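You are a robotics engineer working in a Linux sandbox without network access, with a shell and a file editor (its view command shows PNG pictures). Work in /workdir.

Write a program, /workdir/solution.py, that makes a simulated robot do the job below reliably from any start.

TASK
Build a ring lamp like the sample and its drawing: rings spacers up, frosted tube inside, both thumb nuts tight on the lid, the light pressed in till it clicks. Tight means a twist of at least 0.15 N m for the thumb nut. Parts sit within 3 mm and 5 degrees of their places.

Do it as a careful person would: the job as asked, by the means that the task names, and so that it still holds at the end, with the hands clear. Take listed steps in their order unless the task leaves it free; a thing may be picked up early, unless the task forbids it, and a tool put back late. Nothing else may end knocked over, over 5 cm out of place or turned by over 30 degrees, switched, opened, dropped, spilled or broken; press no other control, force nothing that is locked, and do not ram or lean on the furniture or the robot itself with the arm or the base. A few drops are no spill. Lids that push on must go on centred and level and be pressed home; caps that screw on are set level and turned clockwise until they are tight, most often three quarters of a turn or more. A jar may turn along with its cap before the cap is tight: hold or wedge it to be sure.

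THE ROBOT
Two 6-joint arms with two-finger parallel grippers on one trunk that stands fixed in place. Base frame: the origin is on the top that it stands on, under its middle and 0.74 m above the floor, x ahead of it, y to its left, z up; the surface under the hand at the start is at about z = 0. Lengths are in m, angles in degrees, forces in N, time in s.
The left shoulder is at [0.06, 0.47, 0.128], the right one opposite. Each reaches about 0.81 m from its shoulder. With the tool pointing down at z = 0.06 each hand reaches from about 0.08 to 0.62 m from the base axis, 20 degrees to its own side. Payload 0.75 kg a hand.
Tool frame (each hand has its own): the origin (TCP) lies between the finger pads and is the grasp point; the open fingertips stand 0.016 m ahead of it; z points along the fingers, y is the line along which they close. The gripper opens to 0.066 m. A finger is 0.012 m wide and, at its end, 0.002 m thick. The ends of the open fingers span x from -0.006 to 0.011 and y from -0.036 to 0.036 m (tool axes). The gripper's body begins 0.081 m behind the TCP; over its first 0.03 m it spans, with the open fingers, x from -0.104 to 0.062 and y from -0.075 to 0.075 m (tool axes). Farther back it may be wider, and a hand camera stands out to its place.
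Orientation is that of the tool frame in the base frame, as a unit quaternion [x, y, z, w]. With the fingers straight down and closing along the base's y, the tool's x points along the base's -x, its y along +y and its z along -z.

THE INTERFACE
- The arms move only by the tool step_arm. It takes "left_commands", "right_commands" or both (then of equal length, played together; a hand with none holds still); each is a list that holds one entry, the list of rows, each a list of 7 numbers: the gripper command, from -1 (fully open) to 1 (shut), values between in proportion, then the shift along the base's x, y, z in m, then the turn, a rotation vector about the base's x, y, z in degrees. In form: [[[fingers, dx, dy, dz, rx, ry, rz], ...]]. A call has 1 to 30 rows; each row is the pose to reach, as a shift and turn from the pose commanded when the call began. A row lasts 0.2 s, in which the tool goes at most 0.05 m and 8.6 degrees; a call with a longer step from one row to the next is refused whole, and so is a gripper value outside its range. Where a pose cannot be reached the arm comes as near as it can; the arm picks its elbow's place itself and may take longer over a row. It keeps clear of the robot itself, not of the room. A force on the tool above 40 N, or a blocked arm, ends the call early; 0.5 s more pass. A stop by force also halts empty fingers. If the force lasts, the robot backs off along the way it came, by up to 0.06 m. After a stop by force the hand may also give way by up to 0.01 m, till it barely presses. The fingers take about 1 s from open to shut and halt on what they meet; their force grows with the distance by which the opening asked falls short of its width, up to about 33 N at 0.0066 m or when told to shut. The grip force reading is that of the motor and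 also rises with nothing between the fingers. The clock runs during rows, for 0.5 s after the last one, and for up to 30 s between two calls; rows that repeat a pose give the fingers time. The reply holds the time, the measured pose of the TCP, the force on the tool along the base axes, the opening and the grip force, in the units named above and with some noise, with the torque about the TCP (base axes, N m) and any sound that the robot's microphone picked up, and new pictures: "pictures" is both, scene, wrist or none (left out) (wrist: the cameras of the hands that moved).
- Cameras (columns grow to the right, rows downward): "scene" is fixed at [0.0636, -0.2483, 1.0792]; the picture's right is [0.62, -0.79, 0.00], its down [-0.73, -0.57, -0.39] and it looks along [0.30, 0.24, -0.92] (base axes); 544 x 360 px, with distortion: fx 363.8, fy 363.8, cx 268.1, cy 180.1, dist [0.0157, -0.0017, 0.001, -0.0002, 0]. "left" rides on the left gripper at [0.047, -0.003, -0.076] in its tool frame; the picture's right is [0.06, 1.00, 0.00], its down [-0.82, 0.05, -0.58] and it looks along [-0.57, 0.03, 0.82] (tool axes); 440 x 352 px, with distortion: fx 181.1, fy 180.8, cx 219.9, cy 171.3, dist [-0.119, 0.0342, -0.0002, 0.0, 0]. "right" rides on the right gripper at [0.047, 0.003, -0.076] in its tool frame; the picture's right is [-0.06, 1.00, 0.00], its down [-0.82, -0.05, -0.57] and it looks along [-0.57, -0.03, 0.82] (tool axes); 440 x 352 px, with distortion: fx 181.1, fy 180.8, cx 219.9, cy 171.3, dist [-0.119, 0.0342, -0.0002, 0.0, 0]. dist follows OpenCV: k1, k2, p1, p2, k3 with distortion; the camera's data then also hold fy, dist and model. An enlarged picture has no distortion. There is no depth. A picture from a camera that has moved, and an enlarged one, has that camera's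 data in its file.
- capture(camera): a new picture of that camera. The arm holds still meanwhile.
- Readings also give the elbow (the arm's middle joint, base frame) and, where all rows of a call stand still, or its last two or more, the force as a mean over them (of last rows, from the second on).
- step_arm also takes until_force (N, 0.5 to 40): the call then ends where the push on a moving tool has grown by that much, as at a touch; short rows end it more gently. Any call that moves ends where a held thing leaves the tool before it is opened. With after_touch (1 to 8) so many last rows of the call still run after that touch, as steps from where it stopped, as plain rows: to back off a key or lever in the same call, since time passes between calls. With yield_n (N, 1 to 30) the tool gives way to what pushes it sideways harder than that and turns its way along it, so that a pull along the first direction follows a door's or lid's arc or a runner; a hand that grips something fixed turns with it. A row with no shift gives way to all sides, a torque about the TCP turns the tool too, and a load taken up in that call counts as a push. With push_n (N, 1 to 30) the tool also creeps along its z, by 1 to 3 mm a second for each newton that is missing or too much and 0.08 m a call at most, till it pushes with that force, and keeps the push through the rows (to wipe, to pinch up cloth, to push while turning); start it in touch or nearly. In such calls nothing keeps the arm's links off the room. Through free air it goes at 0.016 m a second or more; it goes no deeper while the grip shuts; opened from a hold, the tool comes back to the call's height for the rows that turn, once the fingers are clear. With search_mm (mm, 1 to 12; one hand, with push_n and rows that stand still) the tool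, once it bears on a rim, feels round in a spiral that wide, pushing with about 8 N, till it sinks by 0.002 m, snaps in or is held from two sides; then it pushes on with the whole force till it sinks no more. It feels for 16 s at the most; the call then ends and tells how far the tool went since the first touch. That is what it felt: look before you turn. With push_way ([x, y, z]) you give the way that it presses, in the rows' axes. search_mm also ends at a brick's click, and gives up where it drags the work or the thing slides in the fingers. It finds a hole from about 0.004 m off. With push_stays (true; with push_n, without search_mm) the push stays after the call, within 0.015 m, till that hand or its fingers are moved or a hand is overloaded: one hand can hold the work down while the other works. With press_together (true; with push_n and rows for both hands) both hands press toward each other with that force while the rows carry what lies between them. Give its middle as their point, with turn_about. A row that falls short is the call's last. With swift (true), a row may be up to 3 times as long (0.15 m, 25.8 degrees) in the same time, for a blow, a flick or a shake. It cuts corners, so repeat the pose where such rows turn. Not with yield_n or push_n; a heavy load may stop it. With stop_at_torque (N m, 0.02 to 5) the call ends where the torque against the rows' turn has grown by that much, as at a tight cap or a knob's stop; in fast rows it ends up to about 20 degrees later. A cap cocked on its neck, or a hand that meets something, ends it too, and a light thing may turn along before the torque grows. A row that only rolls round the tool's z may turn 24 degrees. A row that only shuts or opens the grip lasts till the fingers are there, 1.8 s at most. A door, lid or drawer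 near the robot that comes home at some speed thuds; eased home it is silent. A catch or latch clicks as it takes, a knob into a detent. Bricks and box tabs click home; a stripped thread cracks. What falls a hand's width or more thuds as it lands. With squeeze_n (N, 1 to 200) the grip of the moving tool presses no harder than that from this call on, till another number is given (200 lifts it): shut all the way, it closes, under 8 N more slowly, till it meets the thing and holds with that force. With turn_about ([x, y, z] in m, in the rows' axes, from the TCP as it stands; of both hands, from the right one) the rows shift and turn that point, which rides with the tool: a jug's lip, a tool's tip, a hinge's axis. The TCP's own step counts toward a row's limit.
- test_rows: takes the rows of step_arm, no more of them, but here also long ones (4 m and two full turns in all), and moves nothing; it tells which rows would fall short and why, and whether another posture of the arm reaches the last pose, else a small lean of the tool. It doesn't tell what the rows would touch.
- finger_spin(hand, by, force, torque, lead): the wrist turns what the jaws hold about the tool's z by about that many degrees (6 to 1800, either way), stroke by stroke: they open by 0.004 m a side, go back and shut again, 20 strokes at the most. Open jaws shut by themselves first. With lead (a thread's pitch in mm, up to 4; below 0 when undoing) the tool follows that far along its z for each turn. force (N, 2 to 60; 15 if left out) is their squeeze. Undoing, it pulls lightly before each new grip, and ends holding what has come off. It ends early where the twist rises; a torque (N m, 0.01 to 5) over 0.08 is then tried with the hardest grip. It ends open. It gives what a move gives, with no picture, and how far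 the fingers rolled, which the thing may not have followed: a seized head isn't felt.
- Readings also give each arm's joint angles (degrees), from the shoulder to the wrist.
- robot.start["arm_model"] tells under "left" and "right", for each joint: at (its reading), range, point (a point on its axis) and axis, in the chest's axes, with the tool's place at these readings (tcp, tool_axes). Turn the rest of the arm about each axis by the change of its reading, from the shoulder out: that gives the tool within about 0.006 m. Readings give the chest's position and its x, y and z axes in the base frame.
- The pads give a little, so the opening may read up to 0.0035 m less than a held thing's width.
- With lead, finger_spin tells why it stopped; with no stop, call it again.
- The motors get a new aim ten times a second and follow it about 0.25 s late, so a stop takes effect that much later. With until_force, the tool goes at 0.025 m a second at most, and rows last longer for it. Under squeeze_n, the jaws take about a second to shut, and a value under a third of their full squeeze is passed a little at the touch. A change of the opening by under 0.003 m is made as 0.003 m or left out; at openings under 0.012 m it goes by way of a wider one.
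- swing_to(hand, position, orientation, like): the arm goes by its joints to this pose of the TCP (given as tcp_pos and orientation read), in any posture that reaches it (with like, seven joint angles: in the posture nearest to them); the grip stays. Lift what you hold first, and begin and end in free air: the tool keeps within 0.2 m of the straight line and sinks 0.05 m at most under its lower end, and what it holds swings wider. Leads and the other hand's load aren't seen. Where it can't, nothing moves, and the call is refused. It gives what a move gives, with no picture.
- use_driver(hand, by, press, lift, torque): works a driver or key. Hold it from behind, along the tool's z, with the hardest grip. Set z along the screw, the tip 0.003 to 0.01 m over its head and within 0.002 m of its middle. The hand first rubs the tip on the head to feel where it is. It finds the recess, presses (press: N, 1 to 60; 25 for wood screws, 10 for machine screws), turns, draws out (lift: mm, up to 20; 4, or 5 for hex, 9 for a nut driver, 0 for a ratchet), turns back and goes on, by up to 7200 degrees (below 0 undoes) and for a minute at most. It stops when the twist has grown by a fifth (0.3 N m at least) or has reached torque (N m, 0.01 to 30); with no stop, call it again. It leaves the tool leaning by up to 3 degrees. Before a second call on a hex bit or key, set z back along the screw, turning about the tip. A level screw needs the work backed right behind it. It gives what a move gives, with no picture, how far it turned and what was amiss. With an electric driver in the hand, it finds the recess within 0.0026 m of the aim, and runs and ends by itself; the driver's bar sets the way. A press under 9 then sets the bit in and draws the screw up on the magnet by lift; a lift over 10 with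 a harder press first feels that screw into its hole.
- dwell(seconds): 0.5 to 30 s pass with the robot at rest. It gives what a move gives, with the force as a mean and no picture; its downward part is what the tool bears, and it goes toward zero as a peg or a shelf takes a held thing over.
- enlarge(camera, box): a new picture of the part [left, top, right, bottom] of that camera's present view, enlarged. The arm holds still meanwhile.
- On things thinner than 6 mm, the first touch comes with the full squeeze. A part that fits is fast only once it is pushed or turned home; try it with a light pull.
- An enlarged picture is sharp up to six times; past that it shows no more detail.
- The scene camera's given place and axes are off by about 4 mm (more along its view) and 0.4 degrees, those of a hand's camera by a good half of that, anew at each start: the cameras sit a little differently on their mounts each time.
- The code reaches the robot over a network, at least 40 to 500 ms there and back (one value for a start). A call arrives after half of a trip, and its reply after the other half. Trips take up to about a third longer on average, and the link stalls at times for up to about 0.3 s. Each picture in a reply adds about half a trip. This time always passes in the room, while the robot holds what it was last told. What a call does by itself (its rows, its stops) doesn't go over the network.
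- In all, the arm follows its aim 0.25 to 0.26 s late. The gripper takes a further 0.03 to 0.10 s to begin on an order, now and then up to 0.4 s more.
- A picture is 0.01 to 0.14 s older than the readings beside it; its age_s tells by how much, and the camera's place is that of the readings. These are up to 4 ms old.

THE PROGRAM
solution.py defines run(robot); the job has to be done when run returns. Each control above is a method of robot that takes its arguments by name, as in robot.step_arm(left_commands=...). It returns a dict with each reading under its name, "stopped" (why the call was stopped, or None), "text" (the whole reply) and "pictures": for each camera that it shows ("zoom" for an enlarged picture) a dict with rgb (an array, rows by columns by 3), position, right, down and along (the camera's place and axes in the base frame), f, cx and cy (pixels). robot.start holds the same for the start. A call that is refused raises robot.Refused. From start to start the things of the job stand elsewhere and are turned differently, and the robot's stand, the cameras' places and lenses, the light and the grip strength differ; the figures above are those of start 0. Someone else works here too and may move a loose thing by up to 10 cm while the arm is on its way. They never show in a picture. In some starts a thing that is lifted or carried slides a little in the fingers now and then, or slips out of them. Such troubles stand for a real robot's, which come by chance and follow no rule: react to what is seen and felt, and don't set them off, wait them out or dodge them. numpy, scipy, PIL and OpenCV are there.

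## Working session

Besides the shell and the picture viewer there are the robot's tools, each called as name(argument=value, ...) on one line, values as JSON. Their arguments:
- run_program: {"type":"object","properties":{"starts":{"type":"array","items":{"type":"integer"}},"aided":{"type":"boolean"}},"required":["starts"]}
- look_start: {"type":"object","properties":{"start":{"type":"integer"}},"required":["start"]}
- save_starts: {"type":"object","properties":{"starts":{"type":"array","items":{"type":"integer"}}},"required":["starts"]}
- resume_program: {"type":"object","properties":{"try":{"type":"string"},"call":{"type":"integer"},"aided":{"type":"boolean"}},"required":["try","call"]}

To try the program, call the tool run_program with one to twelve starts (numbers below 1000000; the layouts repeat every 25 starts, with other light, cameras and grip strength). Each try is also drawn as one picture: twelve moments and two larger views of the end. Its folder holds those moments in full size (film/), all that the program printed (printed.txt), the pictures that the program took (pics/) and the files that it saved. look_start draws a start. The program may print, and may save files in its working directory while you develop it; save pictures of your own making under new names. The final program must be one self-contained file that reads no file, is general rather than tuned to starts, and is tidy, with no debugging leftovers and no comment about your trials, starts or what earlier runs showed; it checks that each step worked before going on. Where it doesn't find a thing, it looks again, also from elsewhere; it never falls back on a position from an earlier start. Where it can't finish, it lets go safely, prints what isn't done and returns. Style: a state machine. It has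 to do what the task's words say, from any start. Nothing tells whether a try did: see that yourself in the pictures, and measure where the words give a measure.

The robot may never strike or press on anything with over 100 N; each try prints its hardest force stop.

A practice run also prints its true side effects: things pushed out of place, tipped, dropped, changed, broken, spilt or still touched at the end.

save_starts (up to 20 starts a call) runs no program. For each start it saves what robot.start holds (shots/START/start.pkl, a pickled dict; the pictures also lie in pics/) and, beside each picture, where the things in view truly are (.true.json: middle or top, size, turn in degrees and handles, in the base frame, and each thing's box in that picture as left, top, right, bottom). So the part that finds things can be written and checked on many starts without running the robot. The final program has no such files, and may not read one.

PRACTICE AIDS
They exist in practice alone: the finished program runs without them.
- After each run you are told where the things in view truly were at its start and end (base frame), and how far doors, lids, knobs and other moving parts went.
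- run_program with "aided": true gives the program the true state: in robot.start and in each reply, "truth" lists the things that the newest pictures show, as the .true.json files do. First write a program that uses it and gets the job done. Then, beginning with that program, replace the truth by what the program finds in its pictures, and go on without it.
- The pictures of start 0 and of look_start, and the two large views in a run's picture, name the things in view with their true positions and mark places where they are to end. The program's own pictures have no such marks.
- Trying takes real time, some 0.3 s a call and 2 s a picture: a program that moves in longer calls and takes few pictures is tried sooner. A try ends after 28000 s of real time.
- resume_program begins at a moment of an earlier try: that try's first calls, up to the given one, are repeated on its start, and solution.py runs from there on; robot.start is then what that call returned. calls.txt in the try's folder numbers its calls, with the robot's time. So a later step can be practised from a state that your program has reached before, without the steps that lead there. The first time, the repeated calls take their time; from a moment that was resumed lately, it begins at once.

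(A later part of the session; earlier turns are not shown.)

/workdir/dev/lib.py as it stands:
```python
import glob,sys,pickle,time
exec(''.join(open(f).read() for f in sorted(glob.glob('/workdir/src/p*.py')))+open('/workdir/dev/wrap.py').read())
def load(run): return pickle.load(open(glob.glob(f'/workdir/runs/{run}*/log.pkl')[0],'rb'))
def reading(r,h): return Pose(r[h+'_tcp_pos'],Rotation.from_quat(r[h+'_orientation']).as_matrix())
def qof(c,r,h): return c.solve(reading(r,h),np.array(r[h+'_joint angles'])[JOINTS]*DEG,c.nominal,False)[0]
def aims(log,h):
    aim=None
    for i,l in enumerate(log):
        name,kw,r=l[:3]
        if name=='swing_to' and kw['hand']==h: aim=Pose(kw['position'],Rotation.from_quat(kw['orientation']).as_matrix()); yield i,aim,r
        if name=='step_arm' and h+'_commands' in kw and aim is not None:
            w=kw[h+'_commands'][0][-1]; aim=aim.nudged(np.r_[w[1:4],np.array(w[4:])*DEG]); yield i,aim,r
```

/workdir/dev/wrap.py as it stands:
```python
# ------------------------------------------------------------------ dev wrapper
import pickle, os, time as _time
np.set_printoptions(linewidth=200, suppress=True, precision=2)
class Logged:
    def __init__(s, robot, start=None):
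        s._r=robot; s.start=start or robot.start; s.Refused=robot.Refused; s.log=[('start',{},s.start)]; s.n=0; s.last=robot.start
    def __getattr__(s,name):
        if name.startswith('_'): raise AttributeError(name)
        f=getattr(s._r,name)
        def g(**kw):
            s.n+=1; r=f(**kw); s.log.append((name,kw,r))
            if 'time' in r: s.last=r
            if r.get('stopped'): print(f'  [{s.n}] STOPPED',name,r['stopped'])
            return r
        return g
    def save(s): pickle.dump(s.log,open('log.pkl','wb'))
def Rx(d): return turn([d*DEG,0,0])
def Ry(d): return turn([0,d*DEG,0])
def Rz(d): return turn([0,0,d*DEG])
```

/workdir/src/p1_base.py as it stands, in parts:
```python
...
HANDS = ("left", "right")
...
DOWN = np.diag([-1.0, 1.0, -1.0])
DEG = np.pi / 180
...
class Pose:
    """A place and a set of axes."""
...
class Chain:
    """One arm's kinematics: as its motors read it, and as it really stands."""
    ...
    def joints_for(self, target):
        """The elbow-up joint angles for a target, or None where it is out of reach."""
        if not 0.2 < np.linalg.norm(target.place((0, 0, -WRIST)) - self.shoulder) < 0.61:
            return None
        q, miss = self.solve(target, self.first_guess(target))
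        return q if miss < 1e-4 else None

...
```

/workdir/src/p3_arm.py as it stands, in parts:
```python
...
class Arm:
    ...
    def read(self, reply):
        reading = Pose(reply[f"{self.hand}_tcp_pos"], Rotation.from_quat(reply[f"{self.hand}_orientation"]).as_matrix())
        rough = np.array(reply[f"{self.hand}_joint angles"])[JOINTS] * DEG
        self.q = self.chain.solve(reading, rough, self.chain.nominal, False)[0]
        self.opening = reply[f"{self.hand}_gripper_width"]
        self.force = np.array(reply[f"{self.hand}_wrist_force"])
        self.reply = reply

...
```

View /workdir/out/z.png

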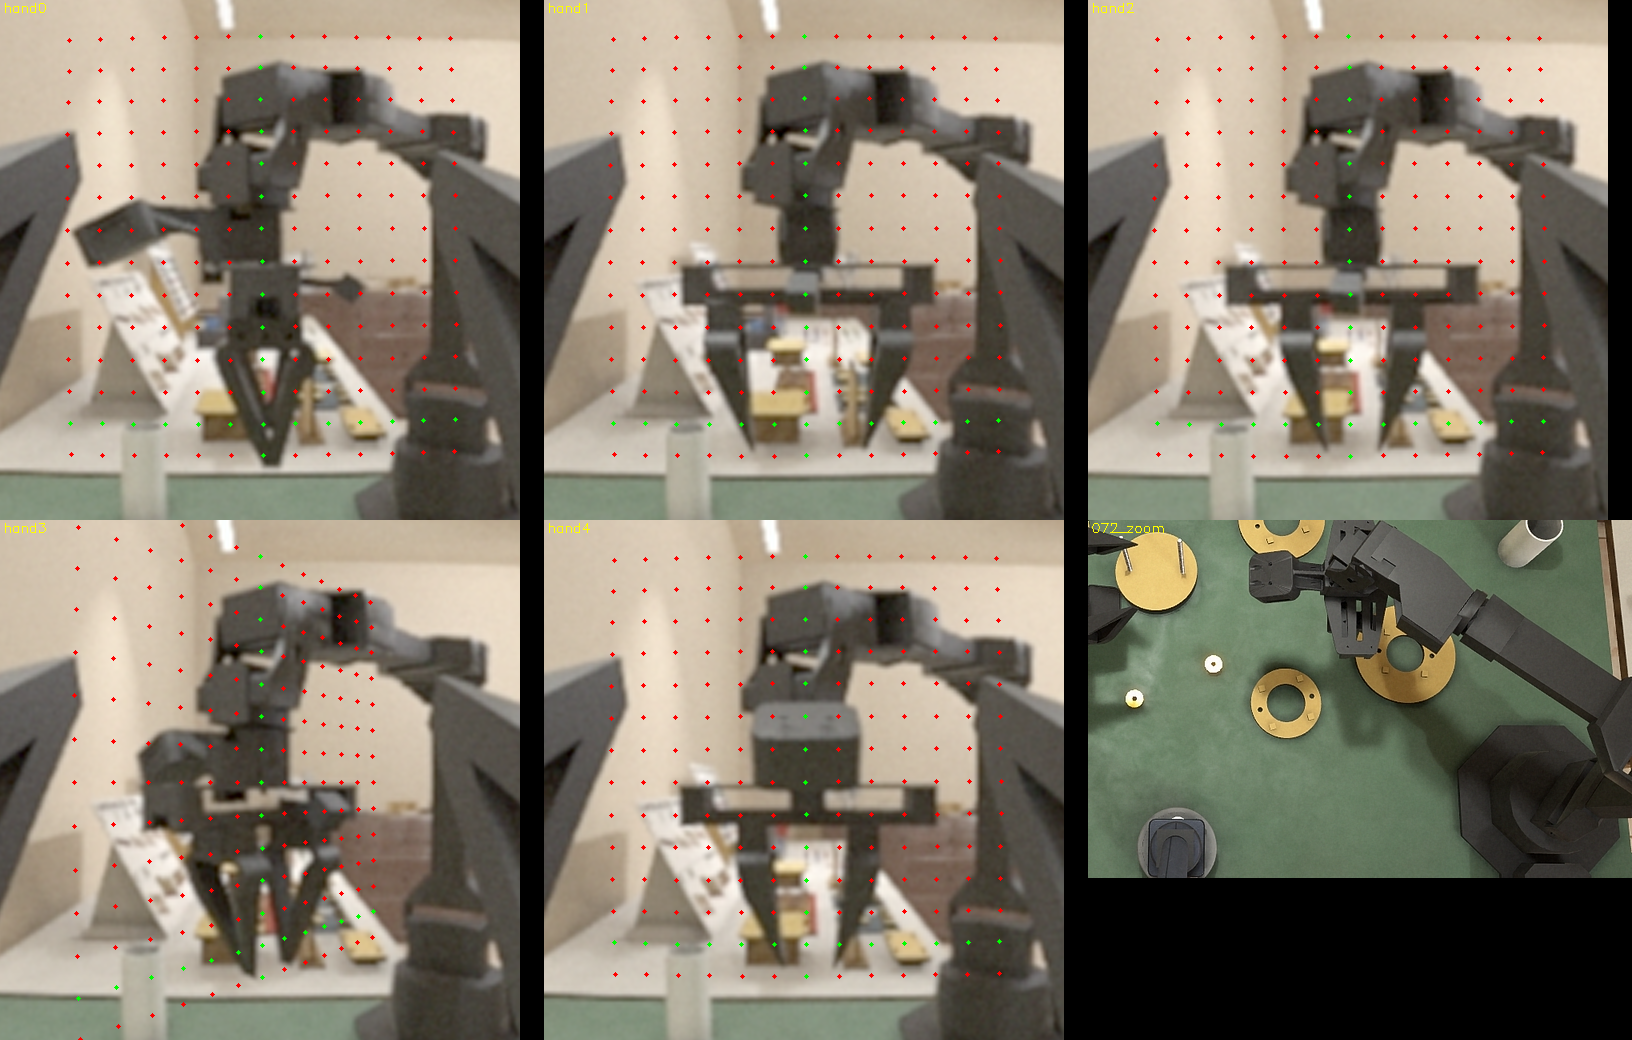

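```bash
cd /workdir; python - <<'E'
exec(open('dev/lib.py').read())
log=load('012_start8'); st=log[0][2]
for h in HANDS:
    c=Chain(st,h); print(c.limits/DEG, c.points, c.axes, sep='\n')
t=time.time()
for i in range(50): c.joints_for(Pose((0.3,-0.2,0.1),Rz(i*3)@DOWN))
print((time.time()-t)/50)
print(log[-1][2]['text'][:1500])
print([ (k,type(v)) for k,v in log[-1][2].items()])
print(log[-1][2].get('truth'))
E
```

```text
[[-175.  175.]
 [-104.   70.]
 [   2.  178.]
 [-175.  175.]
 [-105.  126.]
 [-175.  175.]]
[[0.06 0.47 0.08]
 [0.06 0.47 0.13]
 [0.16 0.33 0.38]
 [0.28 0.17 0.4 ]
 [0.34 0.09 0.42]
 [0.34 0.09 0.31]]
[[ 0.    0.   -1.  ]
 [ 0.8   0.6   0.  ]
 [ 0.8   0.6   0.  ]
 [-0.59  0.8  -0.12]
 [ 0.8   0.6  -0.  ]
 [ 0.02 -0.02  1.  ]]
[[-175.  175.]
 [-104.   70.]
 [   2.  178.]
 [-175.  175.]
 [-105.  126.]
 [-175.  175.]]
[[ 0.06 -0.47  0.08]
 [ 0.06 -0.47  0.13]
 [ 0.11 -0.41  0.42]
 [ 0.24 -0.26  0.45]
 [ 0.3  -0.18  0.47]
 [ 0.3  -0.18  0.37]]
[[ 0.    0.    1.  ]
 [-0.76  0.65  0.  ]
 [-0.76  0.65  0.  ]
 [ 0.64  0.75  0.16]
 [-0.76  0.65  0.  ]
 [-0.01 -0.01 -1.  ]]
0.0017608356475830077
time: 169.4
left_tcp_pos: [0.2726, 0.3987, 0.2523]
left_orientation: [-0.014, 1.0, -0.003, 0.003]
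left_wrist_force: [1.9, -1.3, 1.1]
left_moment: [0.03, -0.05, 0.04]
left_gripper_width: 0.066
left_grip_force: 0.0
left_joint angles: [18.4, -25.5, 0.0, 110.2, 0.2, 95.0, 20.0]
left_elbow: [-0.0119, 0.494, 0.424]
right_tcp_pos: [0.2726, -0.4001, 0.2531]
right_orientation: [0.033, 0.999, -0.008, 0.001]
right_wrist_force: [4.2, 2.5, 2.3]
right_moment: [-0.03, -0.08, -0.1]
right_gripper_width: 0.066
right_grip_force: 0.0
right_joint angles: [19.0, -25.3, 0.0, 109.9, -0.9, 95.6, 22.7]
right_elbow: [-0.01, -0.4938, 0.425]
right joints allow a turn about the tool's z of: [150.0, -190.0]
chest position: [-0.0, 0.0001, 0.128]
chest axes: [[1.0, 0.0, 0.0], [0.0, 1.0, 0.0], [0.0, 0.0, 1.0]]
[('stopped', <class 'NoneType'>), ('text', <class 'str'>), ('time', <class 'float'>), ('left_tcp_pos', <class 'list'>), ('left_orientation', <class 'list'>), ('left_wrist_force', <class 'list'>), ('left_moment', <class 'list'>), ('left_gripper_width', <class 'float'>), ('left_grip_force', <class 'float'>), ('left_joint angles', <class 'list'>), ('left_elbow', <class 'list'>), ('right_tcp_pos', <class 'list'>), ('right_orientation', <class 'list'>), ('right_wrist_force', <class 'list'>), ('right_moment', <class 'list'>), ('right_gripper_width', <class 'float'>), ('right_grip_force', <class 'float'>), ('right_joint angles', <class 'list'>), ('right_elbow', <class 'list'>), ("right joints allow a turn about the tool's z of", <class 'list'>), ('chest position', <class 'list'>), ('chest axes', <class 'list'>), ('truth', <class 'list'>), ('pictures', <class 'dict'>)]
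[{'name': 'lamp base', 'centre': [0.368, 0.035, 0.078], 'size': [0.112, 0.112, 0.156], 'yaw': -92.0, 'tilt': 0, 'foot_top_z': [0.0, 0.156]}, {'name': 'frosted tube', 'centre': [0.41, -0.469, 0.055], 'size': [0.048, 0.048, 0.11], 'yaw': -96.0, 'tilt': 0, 'foot_top_z': [0.0, 0.11]}, {'name': 'lamp lid', 'centre': [0.236, 0.474, 0.005], 'size': [0.093, 0.093, 0.009], 'yaw': -13.0, 'tilt': 0, 'foot_top_z': [0.0, 0.009]}, {'name': 'small lamp ring', 'centre': [0.189, -0.142, 0.007], 'size': [0.093, 0.093, 0.014], 'yaw': -75.0, 'tilt': 0, 'foot_top_z': [0.0, 0.014]}, {'name': 'medium lamp ring', 'centre': [0.275, 0.33, 0.007], 'size': [0.107, 0.107, 0.014], 'yaw': -130.0, 'tilt': 0, 'foot_top_z': [0.0, 0.014]}, {'name': 'large lamp ring', 'centre': [0.452, -0.139, 0.007], 'size': [0.121, 0.121, 0.014], 'yaw': -71.0, 'tilt': 0, 'foot_top_z': [0.0, 0.014]}, {'name': 'widest lamp ring', 'centre': [0.43, 0.2, 0.007], 'size': [0.135, 0.135, 0.014], 'yaw': -20.0, 'tilt': 0, 'foot_top_z': [0.0, 0.014]}, {'name': 'widest lamp ring', 'centre': [0.259, -0.305, 0.007], 'size': [0.135, 0.135, 0.014], 'yaw': -95.0, 'tilt': 0, 'foot_top_z': [0.0, 0.014]}, {'name': 'large lamp ring', 'centre': [0.44, 0.404, 0.007], 'size': [0.121, 0.121, 0.014], 'yaw': -41.0, 'tilt': 0, 'foot_top_z': [0.0, 0.014]}, {'name': 'medium lamp ring', 'centre': [0.548, -0.32, 0.007], 'size': [0.107, 0.107, 0.014], 'yaw': -108.0, 'tilt': 0, 'foot_top_z': [0.0, 0.014]}, {'name': 'small lamp ring', 'centre': [0.22, 0.175, 0.007], 'size': [0.093, 0.093, 0.014], 'yaw': -161.0, 'tilt': 0, 'foot_top_z': [0.0, 0.014]}, {'name': 'thumb nut', 'centre': [0.192, 0.061, 0.008], 'size': [0.024, 0.024, 0.016], 'yaw': -129.0, 'tilt': 0, 'foot_top_z': [0.0, 0.016]}, {'name': 'thumb nut', 'centre': [0.24, -0.044, 0.008], 'size': [0.024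, 0.024, 0.016], 'yaw': -79.0, 'tilt': 0, 'foot_top_z': [0.0, 0.016]}, {'name': 'lamp light', 'centre': [0.477, -0.015, 0.018], 'size': [0.036, 0.036, 0.036], 'yaw': -75.0, 'tilt': 0, 'foot_top_z': [0.0, 0.036]}, {'name': 'large engraved plate', 'centre': [0.195, -0.78, 0.064], 'size': [0.15, 0.112, 0.006], 'yaw': -90.0, 'tilt': 90, 'foot_top_z': [0.008, 0.12]}, {'name': 'large drilled plate', 'centre': [0.327, -0.78, 0.057], 'size': [0.15, 0.112, 0.006], 'yaw': -90.0, 'tilt': 0, 'foot_top_z': [0.054, 0.06]}]
```

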